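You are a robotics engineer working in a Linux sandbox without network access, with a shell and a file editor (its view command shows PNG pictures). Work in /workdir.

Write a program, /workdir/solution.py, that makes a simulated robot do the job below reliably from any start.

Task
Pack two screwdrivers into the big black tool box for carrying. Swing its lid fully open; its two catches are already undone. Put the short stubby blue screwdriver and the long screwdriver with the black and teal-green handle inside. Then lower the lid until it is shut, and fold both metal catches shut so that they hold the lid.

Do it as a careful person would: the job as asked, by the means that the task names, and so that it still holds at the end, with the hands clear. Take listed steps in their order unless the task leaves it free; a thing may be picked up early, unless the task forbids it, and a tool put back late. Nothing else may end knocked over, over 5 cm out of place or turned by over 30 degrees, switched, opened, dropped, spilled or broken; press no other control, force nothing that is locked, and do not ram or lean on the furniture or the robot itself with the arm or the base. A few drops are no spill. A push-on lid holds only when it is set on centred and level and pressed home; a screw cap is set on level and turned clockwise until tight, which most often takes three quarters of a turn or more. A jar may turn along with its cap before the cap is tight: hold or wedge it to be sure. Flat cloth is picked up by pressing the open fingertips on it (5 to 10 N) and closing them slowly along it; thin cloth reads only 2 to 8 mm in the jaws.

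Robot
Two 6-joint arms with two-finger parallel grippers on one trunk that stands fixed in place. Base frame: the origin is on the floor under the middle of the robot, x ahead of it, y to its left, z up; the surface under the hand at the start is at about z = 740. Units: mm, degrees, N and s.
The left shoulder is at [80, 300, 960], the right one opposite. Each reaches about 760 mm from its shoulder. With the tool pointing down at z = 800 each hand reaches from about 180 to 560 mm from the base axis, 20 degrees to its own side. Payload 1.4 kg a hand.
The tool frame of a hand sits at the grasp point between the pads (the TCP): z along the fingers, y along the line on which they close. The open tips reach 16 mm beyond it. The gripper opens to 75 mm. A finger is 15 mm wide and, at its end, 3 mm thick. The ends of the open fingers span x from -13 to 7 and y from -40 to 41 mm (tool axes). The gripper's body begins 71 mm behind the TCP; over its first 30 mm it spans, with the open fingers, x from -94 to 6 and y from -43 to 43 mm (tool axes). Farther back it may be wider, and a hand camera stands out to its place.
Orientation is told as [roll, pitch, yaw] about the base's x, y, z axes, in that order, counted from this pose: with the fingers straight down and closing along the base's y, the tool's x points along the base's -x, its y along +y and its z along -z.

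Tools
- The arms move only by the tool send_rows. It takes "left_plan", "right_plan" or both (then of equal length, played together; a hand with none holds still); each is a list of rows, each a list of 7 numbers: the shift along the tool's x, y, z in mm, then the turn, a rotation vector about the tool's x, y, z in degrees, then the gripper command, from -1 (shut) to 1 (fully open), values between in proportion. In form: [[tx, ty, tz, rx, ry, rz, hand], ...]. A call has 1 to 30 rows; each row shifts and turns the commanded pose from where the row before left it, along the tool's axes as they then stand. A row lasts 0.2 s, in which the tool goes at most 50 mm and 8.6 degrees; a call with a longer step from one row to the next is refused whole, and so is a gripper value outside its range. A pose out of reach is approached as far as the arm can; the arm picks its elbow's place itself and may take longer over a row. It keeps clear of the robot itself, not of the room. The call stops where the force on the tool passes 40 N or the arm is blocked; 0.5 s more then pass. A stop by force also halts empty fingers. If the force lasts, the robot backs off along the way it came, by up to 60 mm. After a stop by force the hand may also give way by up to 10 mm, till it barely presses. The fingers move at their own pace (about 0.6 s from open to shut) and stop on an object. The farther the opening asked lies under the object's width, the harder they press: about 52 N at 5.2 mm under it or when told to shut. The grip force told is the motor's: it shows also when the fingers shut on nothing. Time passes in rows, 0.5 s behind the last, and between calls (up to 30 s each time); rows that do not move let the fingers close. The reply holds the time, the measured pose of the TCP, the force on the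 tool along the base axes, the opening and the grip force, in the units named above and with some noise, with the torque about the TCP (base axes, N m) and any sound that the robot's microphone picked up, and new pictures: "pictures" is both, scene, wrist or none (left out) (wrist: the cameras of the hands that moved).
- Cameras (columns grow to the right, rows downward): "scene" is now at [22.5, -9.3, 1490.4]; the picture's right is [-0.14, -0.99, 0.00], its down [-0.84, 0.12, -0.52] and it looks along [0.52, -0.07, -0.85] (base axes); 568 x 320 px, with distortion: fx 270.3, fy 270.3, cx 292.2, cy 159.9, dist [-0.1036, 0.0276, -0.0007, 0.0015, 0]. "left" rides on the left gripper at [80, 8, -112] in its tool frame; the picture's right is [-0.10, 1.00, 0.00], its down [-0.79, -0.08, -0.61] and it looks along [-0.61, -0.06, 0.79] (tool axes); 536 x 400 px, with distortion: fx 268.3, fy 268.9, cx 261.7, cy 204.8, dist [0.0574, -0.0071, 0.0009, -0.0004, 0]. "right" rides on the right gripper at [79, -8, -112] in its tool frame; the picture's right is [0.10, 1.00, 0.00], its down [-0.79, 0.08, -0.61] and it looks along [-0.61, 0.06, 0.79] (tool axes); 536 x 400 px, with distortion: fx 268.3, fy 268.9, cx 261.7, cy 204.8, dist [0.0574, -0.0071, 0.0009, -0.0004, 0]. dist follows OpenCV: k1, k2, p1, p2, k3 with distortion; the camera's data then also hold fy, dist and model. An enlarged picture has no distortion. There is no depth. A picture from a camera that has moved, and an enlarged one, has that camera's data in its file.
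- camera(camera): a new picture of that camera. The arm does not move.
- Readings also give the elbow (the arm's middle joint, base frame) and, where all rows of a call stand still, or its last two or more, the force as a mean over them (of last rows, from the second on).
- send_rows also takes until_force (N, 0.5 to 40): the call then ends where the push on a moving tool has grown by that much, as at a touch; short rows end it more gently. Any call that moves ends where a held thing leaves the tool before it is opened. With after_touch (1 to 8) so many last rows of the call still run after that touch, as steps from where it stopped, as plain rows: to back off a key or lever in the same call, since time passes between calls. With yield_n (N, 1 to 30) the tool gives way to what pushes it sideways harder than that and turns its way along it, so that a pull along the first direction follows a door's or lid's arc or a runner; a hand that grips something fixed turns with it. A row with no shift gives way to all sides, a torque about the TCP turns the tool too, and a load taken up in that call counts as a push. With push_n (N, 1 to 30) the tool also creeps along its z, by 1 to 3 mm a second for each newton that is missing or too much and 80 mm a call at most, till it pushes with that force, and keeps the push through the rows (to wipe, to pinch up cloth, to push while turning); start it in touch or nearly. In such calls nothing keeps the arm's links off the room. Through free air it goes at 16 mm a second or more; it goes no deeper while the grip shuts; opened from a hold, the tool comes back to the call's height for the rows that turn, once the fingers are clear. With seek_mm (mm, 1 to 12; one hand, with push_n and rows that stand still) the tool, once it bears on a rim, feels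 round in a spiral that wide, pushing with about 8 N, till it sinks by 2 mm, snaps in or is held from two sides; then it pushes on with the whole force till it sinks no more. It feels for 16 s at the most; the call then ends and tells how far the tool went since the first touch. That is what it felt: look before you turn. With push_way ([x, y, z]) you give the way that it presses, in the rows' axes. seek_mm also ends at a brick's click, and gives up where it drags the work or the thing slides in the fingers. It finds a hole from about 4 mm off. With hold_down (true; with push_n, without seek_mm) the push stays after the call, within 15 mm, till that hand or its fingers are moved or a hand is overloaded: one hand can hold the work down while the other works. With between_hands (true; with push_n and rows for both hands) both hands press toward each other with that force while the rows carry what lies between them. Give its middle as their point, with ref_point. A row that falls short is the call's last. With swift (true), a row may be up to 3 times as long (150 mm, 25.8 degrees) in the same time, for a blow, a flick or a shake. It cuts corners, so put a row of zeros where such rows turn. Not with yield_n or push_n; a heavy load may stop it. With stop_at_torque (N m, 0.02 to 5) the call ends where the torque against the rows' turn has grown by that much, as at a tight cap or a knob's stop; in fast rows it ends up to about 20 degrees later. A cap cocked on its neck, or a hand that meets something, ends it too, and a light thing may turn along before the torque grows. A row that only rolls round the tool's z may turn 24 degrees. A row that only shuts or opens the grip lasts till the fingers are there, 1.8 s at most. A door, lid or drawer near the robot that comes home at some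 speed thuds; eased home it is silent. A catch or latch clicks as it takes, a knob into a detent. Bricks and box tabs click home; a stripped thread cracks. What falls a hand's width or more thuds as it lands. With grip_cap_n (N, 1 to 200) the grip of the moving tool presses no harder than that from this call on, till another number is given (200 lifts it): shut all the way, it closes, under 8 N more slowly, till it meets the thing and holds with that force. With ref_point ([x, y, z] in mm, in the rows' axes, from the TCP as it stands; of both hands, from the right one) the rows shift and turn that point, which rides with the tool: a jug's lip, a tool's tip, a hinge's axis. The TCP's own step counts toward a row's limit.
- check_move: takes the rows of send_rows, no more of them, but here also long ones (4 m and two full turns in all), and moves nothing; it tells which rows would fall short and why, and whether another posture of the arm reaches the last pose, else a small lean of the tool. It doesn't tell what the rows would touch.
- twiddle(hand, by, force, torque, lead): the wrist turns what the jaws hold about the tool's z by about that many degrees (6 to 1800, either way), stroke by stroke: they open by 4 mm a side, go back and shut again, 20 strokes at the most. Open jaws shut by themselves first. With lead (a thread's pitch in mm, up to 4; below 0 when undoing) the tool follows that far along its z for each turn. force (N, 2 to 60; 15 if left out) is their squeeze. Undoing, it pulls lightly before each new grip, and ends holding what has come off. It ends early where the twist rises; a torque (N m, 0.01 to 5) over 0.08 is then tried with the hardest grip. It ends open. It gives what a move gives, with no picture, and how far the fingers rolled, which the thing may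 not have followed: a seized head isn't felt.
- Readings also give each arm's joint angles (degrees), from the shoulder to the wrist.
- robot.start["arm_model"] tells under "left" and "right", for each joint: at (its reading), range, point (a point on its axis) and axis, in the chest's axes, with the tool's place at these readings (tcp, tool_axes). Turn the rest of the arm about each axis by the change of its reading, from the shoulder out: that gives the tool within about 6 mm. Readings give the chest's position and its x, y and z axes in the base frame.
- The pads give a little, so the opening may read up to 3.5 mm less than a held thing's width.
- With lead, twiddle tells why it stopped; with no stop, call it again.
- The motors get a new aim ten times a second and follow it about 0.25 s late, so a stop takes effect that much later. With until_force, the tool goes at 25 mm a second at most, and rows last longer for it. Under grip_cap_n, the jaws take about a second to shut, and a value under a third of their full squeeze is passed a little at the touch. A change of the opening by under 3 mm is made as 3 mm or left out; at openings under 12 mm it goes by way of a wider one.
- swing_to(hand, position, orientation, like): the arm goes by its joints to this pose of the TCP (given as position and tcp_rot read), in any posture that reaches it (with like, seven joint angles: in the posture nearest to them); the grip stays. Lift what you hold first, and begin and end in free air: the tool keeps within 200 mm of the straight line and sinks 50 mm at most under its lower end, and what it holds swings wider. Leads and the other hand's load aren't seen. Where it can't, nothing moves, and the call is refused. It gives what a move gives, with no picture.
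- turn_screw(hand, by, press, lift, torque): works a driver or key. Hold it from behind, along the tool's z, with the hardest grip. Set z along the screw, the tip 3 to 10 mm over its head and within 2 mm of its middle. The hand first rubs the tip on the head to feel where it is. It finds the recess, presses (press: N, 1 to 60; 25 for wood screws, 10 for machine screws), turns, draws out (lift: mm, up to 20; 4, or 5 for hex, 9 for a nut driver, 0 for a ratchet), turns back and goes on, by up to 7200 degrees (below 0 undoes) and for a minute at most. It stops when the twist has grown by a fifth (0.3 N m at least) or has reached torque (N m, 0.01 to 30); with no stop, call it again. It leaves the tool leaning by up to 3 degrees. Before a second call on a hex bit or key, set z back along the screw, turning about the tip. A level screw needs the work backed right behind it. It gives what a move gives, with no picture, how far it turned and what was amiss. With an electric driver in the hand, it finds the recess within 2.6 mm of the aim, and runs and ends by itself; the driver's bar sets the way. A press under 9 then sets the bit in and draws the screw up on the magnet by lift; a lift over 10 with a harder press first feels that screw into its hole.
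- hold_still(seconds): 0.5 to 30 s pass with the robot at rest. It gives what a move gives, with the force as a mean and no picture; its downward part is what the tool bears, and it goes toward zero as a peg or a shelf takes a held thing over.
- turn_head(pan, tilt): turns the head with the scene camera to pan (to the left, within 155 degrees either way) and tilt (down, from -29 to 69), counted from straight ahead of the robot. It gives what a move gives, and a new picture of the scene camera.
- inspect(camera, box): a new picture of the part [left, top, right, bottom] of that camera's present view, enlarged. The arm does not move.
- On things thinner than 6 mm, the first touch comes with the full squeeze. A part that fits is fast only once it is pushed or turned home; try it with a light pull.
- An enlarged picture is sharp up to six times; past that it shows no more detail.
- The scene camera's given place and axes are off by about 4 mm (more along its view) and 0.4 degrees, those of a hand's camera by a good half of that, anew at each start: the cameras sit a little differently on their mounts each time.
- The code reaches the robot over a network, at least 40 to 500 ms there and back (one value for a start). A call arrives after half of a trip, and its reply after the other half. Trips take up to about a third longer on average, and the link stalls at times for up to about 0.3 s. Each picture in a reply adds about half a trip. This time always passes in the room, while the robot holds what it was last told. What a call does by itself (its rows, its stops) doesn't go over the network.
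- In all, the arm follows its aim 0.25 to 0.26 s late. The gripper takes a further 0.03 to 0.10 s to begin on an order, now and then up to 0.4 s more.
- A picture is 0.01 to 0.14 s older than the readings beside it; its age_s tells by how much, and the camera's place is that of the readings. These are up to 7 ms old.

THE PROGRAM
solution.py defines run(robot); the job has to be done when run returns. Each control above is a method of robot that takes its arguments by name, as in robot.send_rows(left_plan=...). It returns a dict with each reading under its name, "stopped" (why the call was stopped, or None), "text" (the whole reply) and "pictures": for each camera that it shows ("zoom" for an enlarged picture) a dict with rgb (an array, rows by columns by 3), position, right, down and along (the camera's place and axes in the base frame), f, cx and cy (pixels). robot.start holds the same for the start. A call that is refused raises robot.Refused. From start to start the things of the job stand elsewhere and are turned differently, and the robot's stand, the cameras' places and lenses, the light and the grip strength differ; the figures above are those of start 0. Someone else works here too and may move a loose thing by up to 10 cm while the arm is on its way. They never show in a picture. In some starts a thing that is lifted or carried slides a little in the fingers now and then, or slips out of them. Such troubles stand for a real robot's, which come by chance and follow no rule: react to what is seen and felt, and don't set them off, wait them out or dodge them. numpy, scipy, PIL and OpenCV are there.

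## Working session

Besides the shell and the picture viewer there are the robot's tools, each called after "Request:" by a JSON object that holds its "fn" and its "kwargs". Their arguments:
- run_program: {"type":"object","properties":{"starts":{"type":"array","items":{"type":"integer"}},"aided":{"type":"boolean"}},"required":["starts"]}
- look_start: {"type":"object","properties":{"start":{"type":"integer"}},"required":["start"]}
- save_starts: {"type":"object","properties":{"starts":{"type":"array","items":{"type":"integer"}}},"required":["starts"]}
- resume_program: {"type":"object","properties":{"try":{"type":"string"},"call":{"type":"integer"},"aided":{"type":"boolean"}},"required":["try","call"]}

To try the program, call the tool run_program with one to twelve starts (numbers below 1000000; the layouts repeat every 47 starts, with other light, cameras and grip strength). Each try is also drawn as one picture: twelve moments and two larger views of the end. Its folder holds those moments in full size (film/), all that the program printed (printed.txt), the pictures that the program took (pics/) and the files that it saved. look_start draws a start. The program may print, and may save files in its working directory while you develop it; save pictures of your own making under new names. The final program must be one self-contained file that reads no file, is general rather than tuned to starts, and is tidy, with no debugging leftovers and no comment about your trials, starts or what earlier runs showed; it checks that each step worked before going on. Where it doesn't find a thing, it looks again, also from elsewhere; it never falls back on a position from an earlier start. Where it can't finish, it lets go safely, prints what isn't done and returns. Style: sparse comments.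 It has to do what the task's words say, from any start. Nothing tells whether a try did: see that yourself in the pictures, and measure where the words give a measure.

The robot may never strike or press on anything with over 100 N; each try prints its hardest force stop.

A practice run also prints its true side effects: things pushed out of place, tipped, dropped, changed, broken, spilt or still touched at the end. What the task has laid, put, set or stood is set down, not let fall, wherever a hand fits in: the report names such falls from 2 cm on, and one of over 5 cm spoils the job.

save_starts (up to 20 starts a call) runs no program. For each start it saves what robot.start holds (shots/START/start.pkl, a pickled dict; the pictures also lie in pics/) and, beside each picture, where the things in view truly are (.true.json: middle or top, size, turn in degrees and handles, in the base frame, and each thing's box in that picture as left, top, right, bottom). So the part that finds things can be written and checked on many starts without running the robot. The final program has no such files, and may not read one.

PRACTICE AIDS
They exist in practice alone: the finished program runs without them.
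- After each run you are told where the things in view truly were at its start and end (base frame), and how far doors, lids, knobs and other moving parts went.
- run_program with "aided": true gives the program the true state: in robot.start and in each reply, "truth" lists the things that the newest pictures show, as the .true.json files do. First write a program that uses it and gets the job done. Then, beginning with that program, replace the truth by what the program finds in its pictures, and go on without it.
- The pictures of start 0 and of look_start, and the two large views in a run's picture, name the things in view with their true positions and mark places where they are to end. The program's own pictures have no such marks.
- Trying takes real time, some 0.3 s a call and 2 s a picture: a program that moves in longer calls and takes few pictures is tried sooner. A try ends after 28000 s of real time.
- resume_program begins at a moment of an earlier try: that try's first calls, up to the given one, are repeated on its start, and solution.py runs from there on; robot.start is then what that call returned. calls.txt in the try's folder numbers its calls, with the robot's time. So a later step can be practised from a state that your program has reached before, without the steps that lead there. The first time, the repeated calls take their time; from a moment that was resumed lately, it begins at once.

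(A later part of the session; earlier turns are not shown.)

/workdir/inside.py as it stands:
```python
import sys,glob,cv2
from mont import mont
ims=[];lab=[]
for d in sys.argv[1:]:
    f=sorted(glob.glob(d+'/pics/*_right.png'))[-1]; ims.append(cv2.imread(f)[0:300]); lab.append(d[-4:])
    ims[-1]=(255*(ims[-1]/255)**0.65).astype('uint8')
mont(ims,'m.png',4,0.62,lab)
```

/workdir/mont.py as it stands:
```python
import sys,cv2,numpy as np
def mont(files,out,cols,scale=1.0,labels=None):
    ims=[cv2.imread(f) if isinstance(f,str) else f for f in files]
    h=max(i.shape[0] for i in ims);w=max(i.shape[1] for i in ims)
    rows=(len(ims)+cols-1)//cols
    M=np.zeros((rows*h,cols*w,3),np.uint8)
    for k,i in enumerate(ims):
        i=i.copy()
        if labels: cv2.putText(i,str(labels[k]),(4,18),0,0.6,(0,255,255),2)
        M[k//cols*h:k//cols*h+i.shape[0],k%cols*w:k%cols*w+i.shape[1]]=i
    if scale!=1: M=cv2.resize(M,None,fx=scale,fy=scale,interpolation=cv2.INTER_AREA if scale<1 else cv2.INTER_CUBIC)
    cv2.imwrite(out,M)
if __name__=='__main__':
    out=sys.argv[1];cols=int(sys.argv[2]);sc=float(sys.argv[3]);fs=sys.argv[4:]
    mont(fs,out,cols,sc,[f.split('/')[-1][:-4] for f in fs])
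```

Request:
{"fn": "run_program", "kwargs": {"starts": [1039,1040,1041,1042,1043,1044], "aided": false}}

```text
start 1039: the program ran to its end; ended at 356 s after 124 calls; force stops 0; side effects: none; picture: runs/061_start1039/film.png
truly, at the start (base frame, mm): tool box lid middle [547.0, 89.0, 896.0], turned to -0.0 degrees (shut 0.0, open 105.0); stubby screwdriver middle [560.0, -140.0, 755.0], turned 90.0 degrees; tool box middle [547.0, 84.0, 801.0], turned -176.0 degrees; screwdriver middle [426.0, -227.0, 756.0], turned 94.0 degrees; tool box left catch middle [647.0, 219.0, 835.0], turned to 60.0 degrees (shut 0.0, open 60.0); tool box right catch middle [428.0, 202.0, 835.0], turned to 60.0 degrees (shut 0.0, open 60.0); washer bag middle [398.0, -310.0, 748.0]; washer middle [401.0, -287.0, 741.0], turned 90.0 degrees; washer middle [390.0, -275.0, 741.0], turned 90.0 degrees; dusting brush middle [355.0, 320.0, 748.0], turned -178.0 degrees; fan connector middle [452.0, -335.0, 743.0], turned 173.0 degrees; fan lead middle [483.0, -272.0, 742.0]; sponge middle [320.0, 420.0, 756.0]; case fan rotor middle [542.0, -307.0, 753.0], turned to -0.0 degrees (shut 0.0, open 360.0); case fan middle [542.0, -307.0, 752.0], turned 118.0 degrees; drive dock middle [556.0, 350.0, 773.0], turned 90.0 degrees
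truly, at the end (base frame, mm): tool box lid middle [547.0, 94.0, 896.0], turned to -0.0 degrees (shut 0.0, open 105.0); tool box middle [547.0, 89.0, 801.0], turned -175.0 degrees; tool box left catch middle [648.0, 207.0, 854.0], turned to 0.0 degrees (shut 0.0, open 60.0); tool box right catch middle [429.0, 189.0, 854.0], turned to 0.0 degrees (shut 0.0, open 60.0); central radiator screw middle [410.0, -408.0, 989.0], turned to 720.0 degrees (shut 720.0, open 0.0); dusting brush middle [355.0, 320.0, 748.0], turned -178.0 degrees; sponge middle [320.0, 420.0, 756.0]; spray bottle trigger middle [338.0, 541.0, 965.0], turned to -0.0 degrees (shut 0.0, open 20.0); washer bag middle [398.0, -310.0, 748.0]; washer middle [390.0, -275.0, 741.0], turned 90.0 degrees; washer middle [401.0, -287.0, 741.0], turned 90.0 degrees; computer middle [429.0, -536.0, 922.0], turned 85.0 degrees; warranty leaflet middle [343.0, -160.0, 740.0], its own corners [[390.0, -221.0, 740.0], [386.0, -96.0, 741.0], [296.0, -99.0, 740.0], [301.0, -224.0, 740.0]], 100% lying open; fan connector middle [452.0, -335.0, 743.0], turned 173.0 degrees; spray bottle middle [325.0, 575.0, 875.0], turned 110.0 degrees; fan lead middle [483.0, -272.0, 742.0]
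truly, parts that move: tool box lid turns from 0 (shut) to 105 (open) degrees: -0 at the start, -0 to 105 on the way, -0 at the end; tool box left catch turns from 0 (shut) to 60 (open) degrees: 60 at the start, 0 to 60 on the way, 0 at the end; tool box right catch turns from 0 (shut) to 60 (open) degrees: 60 at the start, 0 to 60 on the way, 0 at the end; case fan rotor turns from 0 (shut) to 360 (open) degrees: -0 at the start, -0 to -0 on the way, -0 at the end; central radiator screw turns from 720 (shut) to 0 (open) degrees: 720 at the start, 720 to 720 on the way, 720 at the end; dock switch turns from -10 (shut) to 10 (open) degrees: -10 at the start, -10 to -10 on the way, -10 at the end; speed dial turns from 0 (shut) to 270 (open) degrees: 0 at the start, 0 to 0 on the way, 0 at the end; tester switch turns from -10 (shut) to 10 (open) degrees: -10 at the start, -10 to -10 on the way, -10 at the end
Both screwdrivers are in the box, its lid is shut and both catches have clicked.

start 1040: the program ran to its end; ended at 338 s after 128 calls; force stops 0; side effects: none; picture: runs/061_start1040/film.png
truly, at the start (base frame, mm): tool box lid middle [528.0, 77.0, 896.0], turned to -0.0 degrees (shut 0.0, open 105.0); stubby screwdriver middle [560.0, -140.0, 755.0], turned 90.0 degrees; tool box middle [528.0, 82.0, 801.0], turned 4.0 degrees; screwdriver middle [426.0, -227.0, 756.0], turned 94.0 degrees; tool box left catch middle [428.0, -53.0, 835.0], turned to 60.0 degrees (shut 0.0, open 60.0); tool box right catch middle [647.0, -36.0, 835.0], turned to 60.0 degrees (shut 0.0, open 60.0); washer bag middle [398.0, -310.0, 748.0]; washer middle [401.0, -287.0, 741.0], turned 90.0 degrees; washer middle [390.0, -275.0, 741.0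], turned 90.0 degrees; dusting brush middle [355.0, 320.0, 748.0], turned -178.0 degrees; fan connector middle [452.0, -335.0, 743.0], turned 173.0 degrees; fan lead middle [483.0, -272.0, 742.0]; sponge middle [320.0, 420.0, 756.0]; case fan rotor middle [542.0, -307.0, 753.0], turned to -0.0 degrees (shut 0.0, open 360.0); case fan middle [542.0, -307.0, 752.0], turned 118.0 degrees; drive dock middle [556.0, 350.0, 773.0], turned 90.0 degrees
truly, at the end (base frame, mm): tool box lid middle [533.0, 79.0, 896.0], turned to -0.0 degrees (shut 0.0, open 105.0); tool box middle [533.0, 84.0, 801.0], turned 4.0 degrees; tool box left catch middle [430.0, -32.0, 854.0], turned to 0.0 degrees (shut 0.0, open 60.0); tool box right catch middle [650.0, -18.0, 854.0], turned to 0.0 degrees (shut 0.0, open 60.0); spray bottle trigger middle [338.0, 541.0, 965.0], turned to -0.0 degrees (shut 0.0, open 20.0); central radiator screw middle [410.0, -408.0, 989.0], turned to 720.0 degrees (shut 720.0, open 0.0); sponge middle [320.0, 420.0, 756.0]; spray bottle middle [325.0, 575.0, 875.0], turned 110.0 degrees; dusting brush middle [355.0, 320.0, 748.0], turned -178.0 degrees; washer bag middle [398.0, -310.0, 748.0]; washer middle [390.0, -275.0, 741.0], turned 90.0 degrees; front radiator screw middle [522.0, -418.0, 989.0], turned to 720.0 degrees (shut 720.0, open 0.0); computer middle [429.0, -536.0, 922.0], turned 85.0 degrees; warranty leaflet middle [338.0, -163.0, 740.0], its own corners [[382.0, -226.0, 740.0], [384.0, -101.0, 741.0], [294.0, -99.0, 740.0], [292.0, -224.0, 740.0]], 100% lying open; fan connector middle [452.0, -335.0, 743.0], turned 173.0 degrees; supply switch middle [271.0, -524.0, 800.0], turned to -10.0 degrees (shut -10.0, open 10.0)
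truly, parts that move: tool box lid turns from 0 (shut) to 105 (open) degrees: -0 at the start, -0 to 105 on the way, -0 at the end; tool box left catch turns from 0 (shut) to 60 (open) degrees: 60 at the start, 0 to 60 on the way, 0 at the end; tool box right catch turns from 0 (shut) to 60 (open) degrees: 60 at the start, 0 to 60 on the way, 0 at the end; case fan rotor turns from 0 (shut) to 360 (open) degrees: -0 at the start, -0 to -0 on the way, -0 at the end; central radiator screw turns from 720 (shut) to 0 (open) degrees: 720 at the start, 720 to 720 on the way, 720 at the end; dock switch turns from -10 (shut) to 10 (open) degrees: -10 at the start, -10 to -10 on the way, -10 at the end; speed dial turns from 0 (shut) to 270 (open) degrees: 0 at the start, 0 to 0 on the way, 0 at the end; spray bottle trigger turns from 0 (shut) to 20 (open) degrees: -0 at the start, -0 to -0 on the way, -0 at the end
Both screwdrivers are in the box, its lid is shut and both catches have clicked.

start 1041: the program ran to its end; ended at 407 s after 126 calls; force stops 1, the hardest at 40 N; side effects: none; picture: runs/061_start1041/film.png
truly, at the start (base frame, mm): tool box lid middle [560.0, 82.0, 896.0], turned to -0.0 degrees (shut 0.0, open 105.0); stubby screwdriver middle [560.0, -140.0, 755.0], turned 90.0 degrees; tool box middle [560.0, 77.0, 801.0], turned -175.0 degrees; screwdriver middle [426.0, -227.0, 756.0], turned 94.0 degrees; tool box left catch middle [658.0, 213.0, 835.0], turned to 60.0 degrees (shut 0.0, open 60.0); tool box right catch middle [439.0, 194.0, 835.0], turned to 60.0 degrees (shut 0.0, open 60.0); washer bag middle [398.0, -310.0, 748.0]; washer middle [401.0, -287.0, 741.0], turned 90.0 degrees; washer middle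 [390.0, -275.0, 741.0], turned 90.0 degrees; dusting brush middle [355.0, 320.0, 748.0], turned -178.0 degrees; fan connector middle [452.0, -335.0, 743.0], turned 173.0 degrees; fan lead middle [483.0, -272.0, 742.0]; sponge middle [320.0, 420.0, 756.0]; case fan rotor middle [542.0, -307.0, 753.0], turned to -0.0 degrees (shut 0.0, open 360.0); drive dock middle [556.0, 350.0, 773.0], turned 90.0 degrees; case fan middle [542.0, -307.0, 752.0], turned 118.0 degrees
truly, at the end (base frame, mm): tool box lid middle [562.0, 87.0, 896.0], turned to -0.0 degrees (shut 0.0, open 105.0); tool box middle [562.0, 82.0, 801.0], turned -175.0 degrees; tool box left catch middle [663.0, 200.0, 854.0], turned to 0.0 degrees (shut 0.0, open 60.0); tool box right catch middle [443.0, 181.0, 854.0], turned to 0.0 degrees (shut 0.0, open 60.0); central radiator screw middle [410.0, -408.0, 989.0], turned to 720.0 degrees (shut 720.0, open 0.0); dusting brush middle [355.0, 320.0, 748.0], turned -178.0 degrees; spray bottle trigger middle [338.0, 541.0, 965.0], turned to -0.0 degrees (shut 0.0, open 20.0); sponge middle [320.0, 420.0, 756.0]; washer bag middle [398.0, -310.0, 748.0]; washer middle [390.0, -275.0, 741.0], turned 90.0 degrees; washer middle [401.0, -287.0, 741.0], turned 90.0 degrees; warranty leaflet middle [337.0, -163.0, 740.0], its own corners [[382.0, -225.0, 740.0], [382.0, -100.0, 741.0], [292.0, -101.0, 740.0], [292.0, -226.0, 740.0]], 100% lying open; computer middle [429.0, -536.0, 922.0], turned 85.0 degrees; fan connector middle [452.0, -335.0, 743.0], turned 173.0 degrees; supply switch middle [271.0, -524.0, 800.0], turned to -10.0 degrees (shut -10.0, open 10.0); fan lead middle [483.0, -272.0, 742.0]
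truly, parts that move: tool box lid turns from 0 (shut) to 105 (open) degrees: -0 at the start, -0 to 105 on the way, -0 at the end; tool box left catch turns from 0 (shut) to 60 (open) degrees: 60 at the start, 0 to 60 on the way, 0 at the end; tool box right catch turns from 0 (shut) to 60 (open) degrees: 60 at the start, 0 to 60 on the way, 0 at the end; case fan rotor turns from 0 (shut) to 360 (open) degrees: -0 at the start, -0 to -0 on the way, -0 at the end; central radiator screw turns from 720 (shut) to 0 (open) degrees: 720 at the start, 720 to 720 on the way, 720 at the end; dock switch turns from -10 (shut) to 10 (open) degrees: -10 at the start, -10 to -10 on the way, -10 at the end; speed dial turns from 0 (shut) to 270 (open) degrees: 0 at the start, 0 to 0 on the way, 0 at the end; tester switch turns from -10 (shut) to 10 (open) degrees: -10 at the start, -10 to -10 on the way, -10 at the end
Both screwdrivers are in the box, its lid is shut and both catches have clicked.

start 1042: the program ran to its end; ended at 383 s after 127 calls; force stops 0; side effects: none; picture: runs/061_start1042/film.png
truly, at the start (base frame, mm): tool box lid middle [636.0, 28.0, 896.0], turned to -0.0 degrees (shut 0.0, open 105.0); stubby screwdriver middle [660.0, -190.0, 755.0], turned 90.0 degrees; tool box middle [636.0, 33.0, 801.0], turned -4.0 degrees; screwdriver middle [526.0, -277.0, 756.0], turned 94.0 degrees; tool box left catch middle [518.0, -86.0, 835.0], turned to 60.0 degrees (shut 0.0, open 60.0); tool box right catch middle [737.0, -101.0, 835.0], turned to 60.0 degrees (shut 0.0, open 60.0); sponge middle [420.0, 370.0, 756.0]; dusting brush middle [455.0, 270.0, 748.0], turned -178.0 degrees; washer middle [490.0, -325.0, 741.0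], turned 90.0 degrees; washer bag middle [498.0, -360.0, 748.0]; warranty leaflet middle [435.0, -201.0, 740.0], its own corners [[481.0, -263.0, 740.0], [478.0, -138.0, 740.0], [388.0, -140.0, 740.0], [391.0, -265.0, 741.0]], 100% lying open; washer middle [501.0, -337.0, 741.0], turned 90.0 degrees; spray bottle trigger middle [438.0, 491.0, 965.0], turned to -0.0 degrees (shut 0.0, open 20.0); spray bottle middle [425.0, 525.0, 875.0], turned 110.0 degrees; fan lead middle [583.0, -322.0, 742.0]; dock cord middle [574.0, 437.0, 746.0]
truly, at the end (base frame, mm): tool box lid middle [640.0, 26.0, 896.0], turned to -0.0 degrees (shut 0.0, open 105.0); tool box middle [640.0, 31.0, 801.0], turned -3.0 degrees; tool box left catch middle [524.0, -73.0, 854.0], turned to 0.0 degrees (shut 0.0, open 60.0); tool box right catch middle [744.0, -84.0, 854.0], turned to 0.0 degrees (shut 0.0, open 60.0); sponge middle [420.0, 370.0, 756.0]; central radiator screw middle [510.0, -458.0, 989.0], turned to 720.0 degrees (shut 720.0, open 0.0); spray bottle middle [425.0, 525.0, 875.0], turned 110.0 degrees; dusting brush middle [455.0, 270.0, 748.0], turned -178.0 degrees; warranty leaflet middle [437.0, -213.0, 740.0], its own corners [[483.0, -274.0, 740.0], [481.0, -149.0, 741.0], [391.0, -151.0, 740.0], [393.0, -276.0, 740.0]], 100% lying open; washer bag middle [498.0, -360.0, 748.0]; supply switch middle [371.0, -574.0, 800.0], turned to -10.0 degrees (shut -10.0, open 10.0); computer middle [529.0, -586.0, 922.0], turned 85.0 degrees; fan connector middle [552.0, -385.0, 743.0], turned 173.0 degrees; fan lead middle [583.0, -322.0, 742.0]; dock cord middle [574.0, 437.0, 746.0]; drive dock middle [656.0, 300.0, 773.0], turned 90.0 degrees
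truly, parts that move: tool box lid turns from 0 (shut) to 105 (open) degrees: -0 at the start, -0 to 105 on the way, -0 at the end; tool box left catch turns from 0 (shut) to 60 (open) degrees: 60 at the start, 0 to 60 on the way, 0 at the end; tool box right catch turns from 0 (shut) to 60 (open) degrees: 60 at the start, 0 to 60 on the way, 0 at the end; spray bottle trigger turns from 0 (shut) to 20 (open) degrees: -0 at the start, -0 to -0 on the way, -0 at the end; case fan rotor turns from 0 (shut) to 360 (open) degrees: -0 at the start, -0 to -0 on the way, -0 at the end; speed dial turns from 0 (shut) to 270 (open) degrees: 0 at the start, 0 to 0 on the way, 0 at the end; central radiator screw turns from 720 (shut) to 0 (open) degrees: 720 at the start, 720 to 720 on the way, 720 at the end; supply switch turns from -10 (shut) to 10 (open) degrees: -10 at the start, -10 to -10 on the way, -10 at the end
Both screwdrivers are in the box, its lid is shut and both catches have clicked.

start 1043: the program ran to its end; ended at 480 s after 166 calls; force stops 1, the hardest at 40 N; side effects: none; picture: runs/061_start1043/film.png
truly, at the start (base frame, mm): tool box lid middle [684.0, 19.0, 896.0], turned to -0.0 degrees (shut 0.0, open 105.0); stubby screwdriver middle [660.0, -190.0, 755.0], turned 90.0 degrees; tool box middle [684.0, 14.0, 801.0], turned -177.0 degrees; screwdriver middle [526.0, -277.0, 756.0], turned 94.0 degrees; tool box left catch middle [787.0, 147.0, 835.0], turned to 60.0 degrees (shut 0.0, open 60.0); tool box right catch middle [568.0, 135.0, 835.0], turned to 60.0 degrees (shut 0.0, open 60.0); sponge middle [420.0, 370.0, 756.0]; dusting brush middle [455.0, 270.0, 748.0], turned -178.0 degrees; washer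 middle [490.0, -325.0, 741.0], turned 90.0 degrees; washer bag middle [498.0, -360.0, 748.0]; warranty leaflet middle [435.0, -201.0, 740.0], its own corners [[481.0, -263.0, 740.0], [478.0, -138.0, 740.0], [388.0, -140.0, 740.0], [391.0, -265.0, 741.0]], 100% lying open; washer middle [501.0, -337.0, 741.0], turned 90.0 degrees; spray bottle middle [425.0, 525.0, 875.0], turned 110.0 degrees; fan lead middle [583.0, -322.0, 742.0]; dock cord middle [574.0, 437.0, 746.0]; drive dock middle [656.0, 300.0, 773.0], turned 90.0 degrees
truly, at the end (base frame, mm): tool box lid middle [674.0, 21.0, 896.0], turned to -0.0 degrees (shut 0.0, open 105.0); tool box middle [674.0, 16.0, 801.0], turned -178.0 degrees; tool box left catch middle [780.0, 129.0, 854.0], turned to 0.0 degrees (shut 0.0, open 60.0); tool box right catch middle [560.0, 121.0, 854.0], turned to 0.0 degrees (shut 0.0, open 60.0); sponge middle [420.0, 370.0, 756.0]; dusting brush middle [455.0, 270.0, 748.0], turned -178.0 degrees; spray bottle middle [425.0, 525.0, 875.0], turned 110.0 degrees; warranty leaflet middle [434.0, -201.0, 740.0], its own corners [[481.0, -263.0, 740.0], [478.0, -138.0, 741.0], [388.0, -140.0, 740.0], [391.0, -265.0, 740.0]], 100% lying open; washer middle [490.0, -325.0, 741.0], turned 90.0 degrees; washer bag middle [498.0, -360.0, 748.0]; supply switch middle [371.0, -574.0, 800.0], turned to -10.0 degrees (shut -10.0, open 10.0); computer middle [529.0, -586.0, 922.0], turned 85.0 degrees; fan connector middle [552.0, -385.0, 743.0], turned 173.0 degrees; fan lead middle [583.0, -322.0, 742.0]; dock cord middle [574.0, 437.0, 746.0]; case fan rotor middle [642.0, -357.0, 753.0], turned to -0.0 degrees (shut 0.0, open 360.0)
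truly, parts that move: tool box lid turns from 0 (shut) to 105 (open) degrees: -0 at the start, -0 to 105 on the way, -0 at the end; tool box left catch turns from 0 (shut) to 60 (open) degrees: 60 at the start, 0 to 60 on the way, 0 at the end; tool box right catch turns from 0 (shut) to 60 (open) degrees: 60 at the start, 0 to 60 on the way, 0 at the end; spray bottle trigger turns from 0 (shut) to 20 (open) degrees: -0 at the start, -0 to -0 on the way, -0 at the end; case fan rotor turns from 0 (shut) to 360 (open) degrees: -0 at the start, -0 to -0 on the way, -0 at the end; speed dial turns from 0 (shut) to 270 (open) degrees: 0 at the start, 0 to 0 on the way, 0 at the end; tester switch turns from -10 (shut) to 10 (open) degrees: -10 at the start, -10 to -10 on the way, -10 at the end; supply switch turns from -10 (shut) to 10 (open) degrees: -10 at the start, -10 to -10 on the way, -10 at the end
Both screwdrivers are in the box, its lid is shut and both catches have clicked.

start 1044: the program ran to its end; ended at 422 s after 143 calls; force stops 0; side effects: none; picture: runs/061_start1044/film.png
truly, at the start (base frame, mm): tool box lid middle [640.0, 100.0, 896.0], turned to -0.0 degrees (shut 0.0, open 105.0); stubby screwdriver middle [660.0, -90.0, 755.0], turned 90.0 degrees; tool box middle [640.0, 95.0, 801.0], turned 178.0 degrees; screwdriver middle [526.0, -177.0, 756.0], turned 94.0 degrees; tool box left catch middle [755.0, 217.0, 835.0], turned to 60.0 degrees (shut 0.0, open 60.0); tool box right catch middle [535.0, 226.0, 835.0], turned to 60.0 degrees (shut 0.0, open 60.0); dusting brush middle [455.0, 370.0, 748.0], turned -178.0 degrees; washer middle [490.0, -225.0, 741.0], turned 90.0 degrees; washer bag middle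 [498.0, -260.0, 748.0]; washer middle [501.0, -237.0, 741.0], turned 90.0 degrees; warranty leaflet middle [435.0, -101.0, 740.0], its own corners [[481.0, -163.0, 740.0], [478.0, -38.0, 740.0], [388.0, -40.0, 740.0], [391.0, -165.0, 741.0]], 100% lying open; sponge middle [420.0, 470.0, 756.0]; fan connector middle [552.0, -285.0, 743.0], turned 173.0 degrees; fan lead middle [583.0, -222.0, 742.0]; computer middle [529.0, -486.0, 922.0], turned 85.0 degrees; case fan rotor middle [642.0, -257.0, 753.0], turned to -0.0 degrees (shut 0.0, open 360.0)
truly, at the end (base frame, mm): tool box lid middle [641.0, 99.0, 896.0], turned to -0.0 degrees (shut 0.0, open 105.0); tool box middle [641.0, 94.0, 801.0], turned 177.0 degrees; tool box left catch middle [756.0, 198.0, 854.0], turned to 0.0 degrees (shut 0.0, open 60.0); tool box right catch middle [536.0, 208.0, 854.0], turned to 0.0 degrees (shut 0.0, open 60.0); dusting brush middle [455.0, 370.0, 748.0], turned -178.0 degrees; supply switch middle [371.0, -474.0, 800.0], turned to -10.0 degrees (shut -10.0, open 10.0); sponge middle [420.0, 470.0, 756.0]; washer bag middle [498.0, -260.0, 748.0]; warranty leaflet middle [455.0, -117.0, 740.0], its own corners [[507.0, -173.0, 740.0], [492.0, -49.0, 741.0], [402.0, -60.0, 740.0], [418.0, -184.0, 740.0]], 100% lying open; computer middle [529.0, -486.0, 922.0], turned 85.0 degrees; fan connector middle [552.0, -285.0, 743.0], turned 173.0 degrees; spray bottle middle [425.0, 625.0, 875.0], turned 110.0 degrees; fan lead middle [583.0, -222.0, 742.0]; case fan rotor middle [642.0, -257.0, 753.0], turned to -0.0 degrees (shut 0.0, open 360.0); case fan middle [642.0, -257.0, 752.0], turned 118.0 degrees; dock cord middle [574.0, 537.0, 746.0]
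truly, parts that move: tool box lid turns from 0 (shut) to 105 (open) degrees: -0 at the start, -0 to 105 on the way, -0 at the end; tool box left catch turns from 0 (shut) to 60 (open) degrees: 60 at the start, 0 to 60 on the way, 0 at the end; tool box right catch turns from 0 (shut) to 60 (open) degrees: 60 at the start, 0 to 60 on the way, 0 at the end; case fan rotor turns from 0 (shut) to 360 (open) degrees: -0 at the start, -0 to -0 on the way, -0 at the end; supply switch turns from -10 (shut) to 10 (open) degrees: -10 at the start, -10 to -10 on the way, -10 at the end; speed dial turns from 0 (shut) to 270 (open) degrees: 0 at the start, 0 to 0 on the way, 0 at the end; dock switch turns from -10 (shut) to 10 (open) degrees: -10 at the start, -10 to -10 on the way, -10 at the end; tester switch turns from -10 (shut) to 10 (open) degrees: -10 at the start, -10 to -10 on the way, -10 at the end
Hitch: the right hand lost its hold.
Both screwdrivers are in the box, its lid is shut and both catches have clicked.
```

```bash
cd /workdir; cmp solution.py final_v2.py && cmp solution.py runs/061_start1039/solution.py && echo "clean file = tried file"; python3 inside.py runs/061*
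```

```text
clean file = tried file
```

View /workdir/m.png

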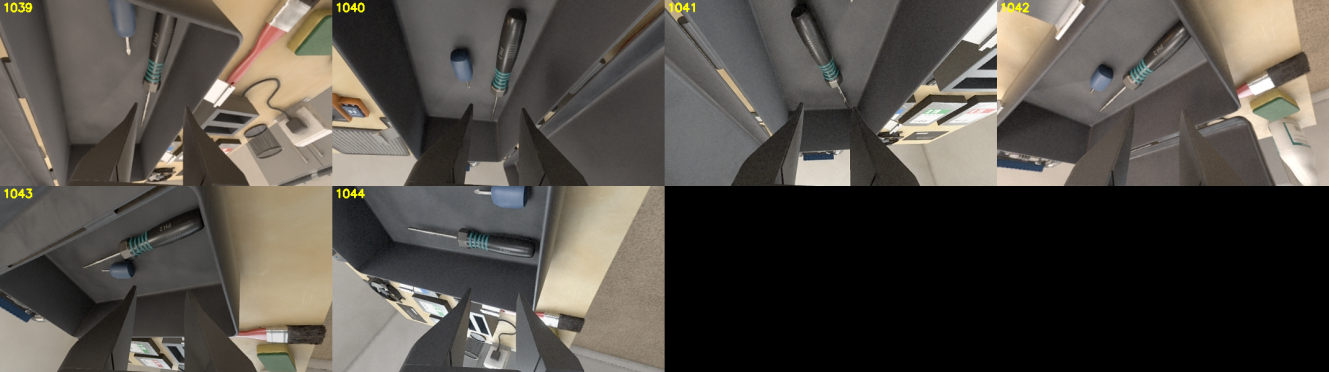

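```bash
cd /workdir; python3 - <<'EOF'
import glob,cv2
from mont import mont
ims=[];lab=[]
for f in sorted(glob.glob('runs/061_start1041/pics/*_right.png'))[2:]:
    ims.append((255*(cv2.imread(f)[0:300]/255)**0.7).astype('uint8')); lab.append(f.split('/')[-1][:3])
mont(ims,'m2.png',4,0.62,lab)
EOF
```

```text
(no output)
```

View /workdir/m2.png

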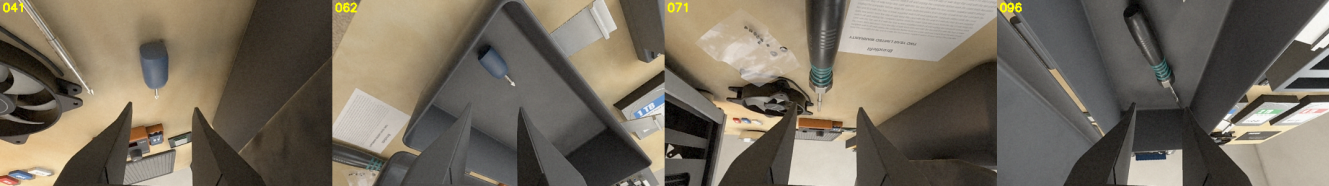

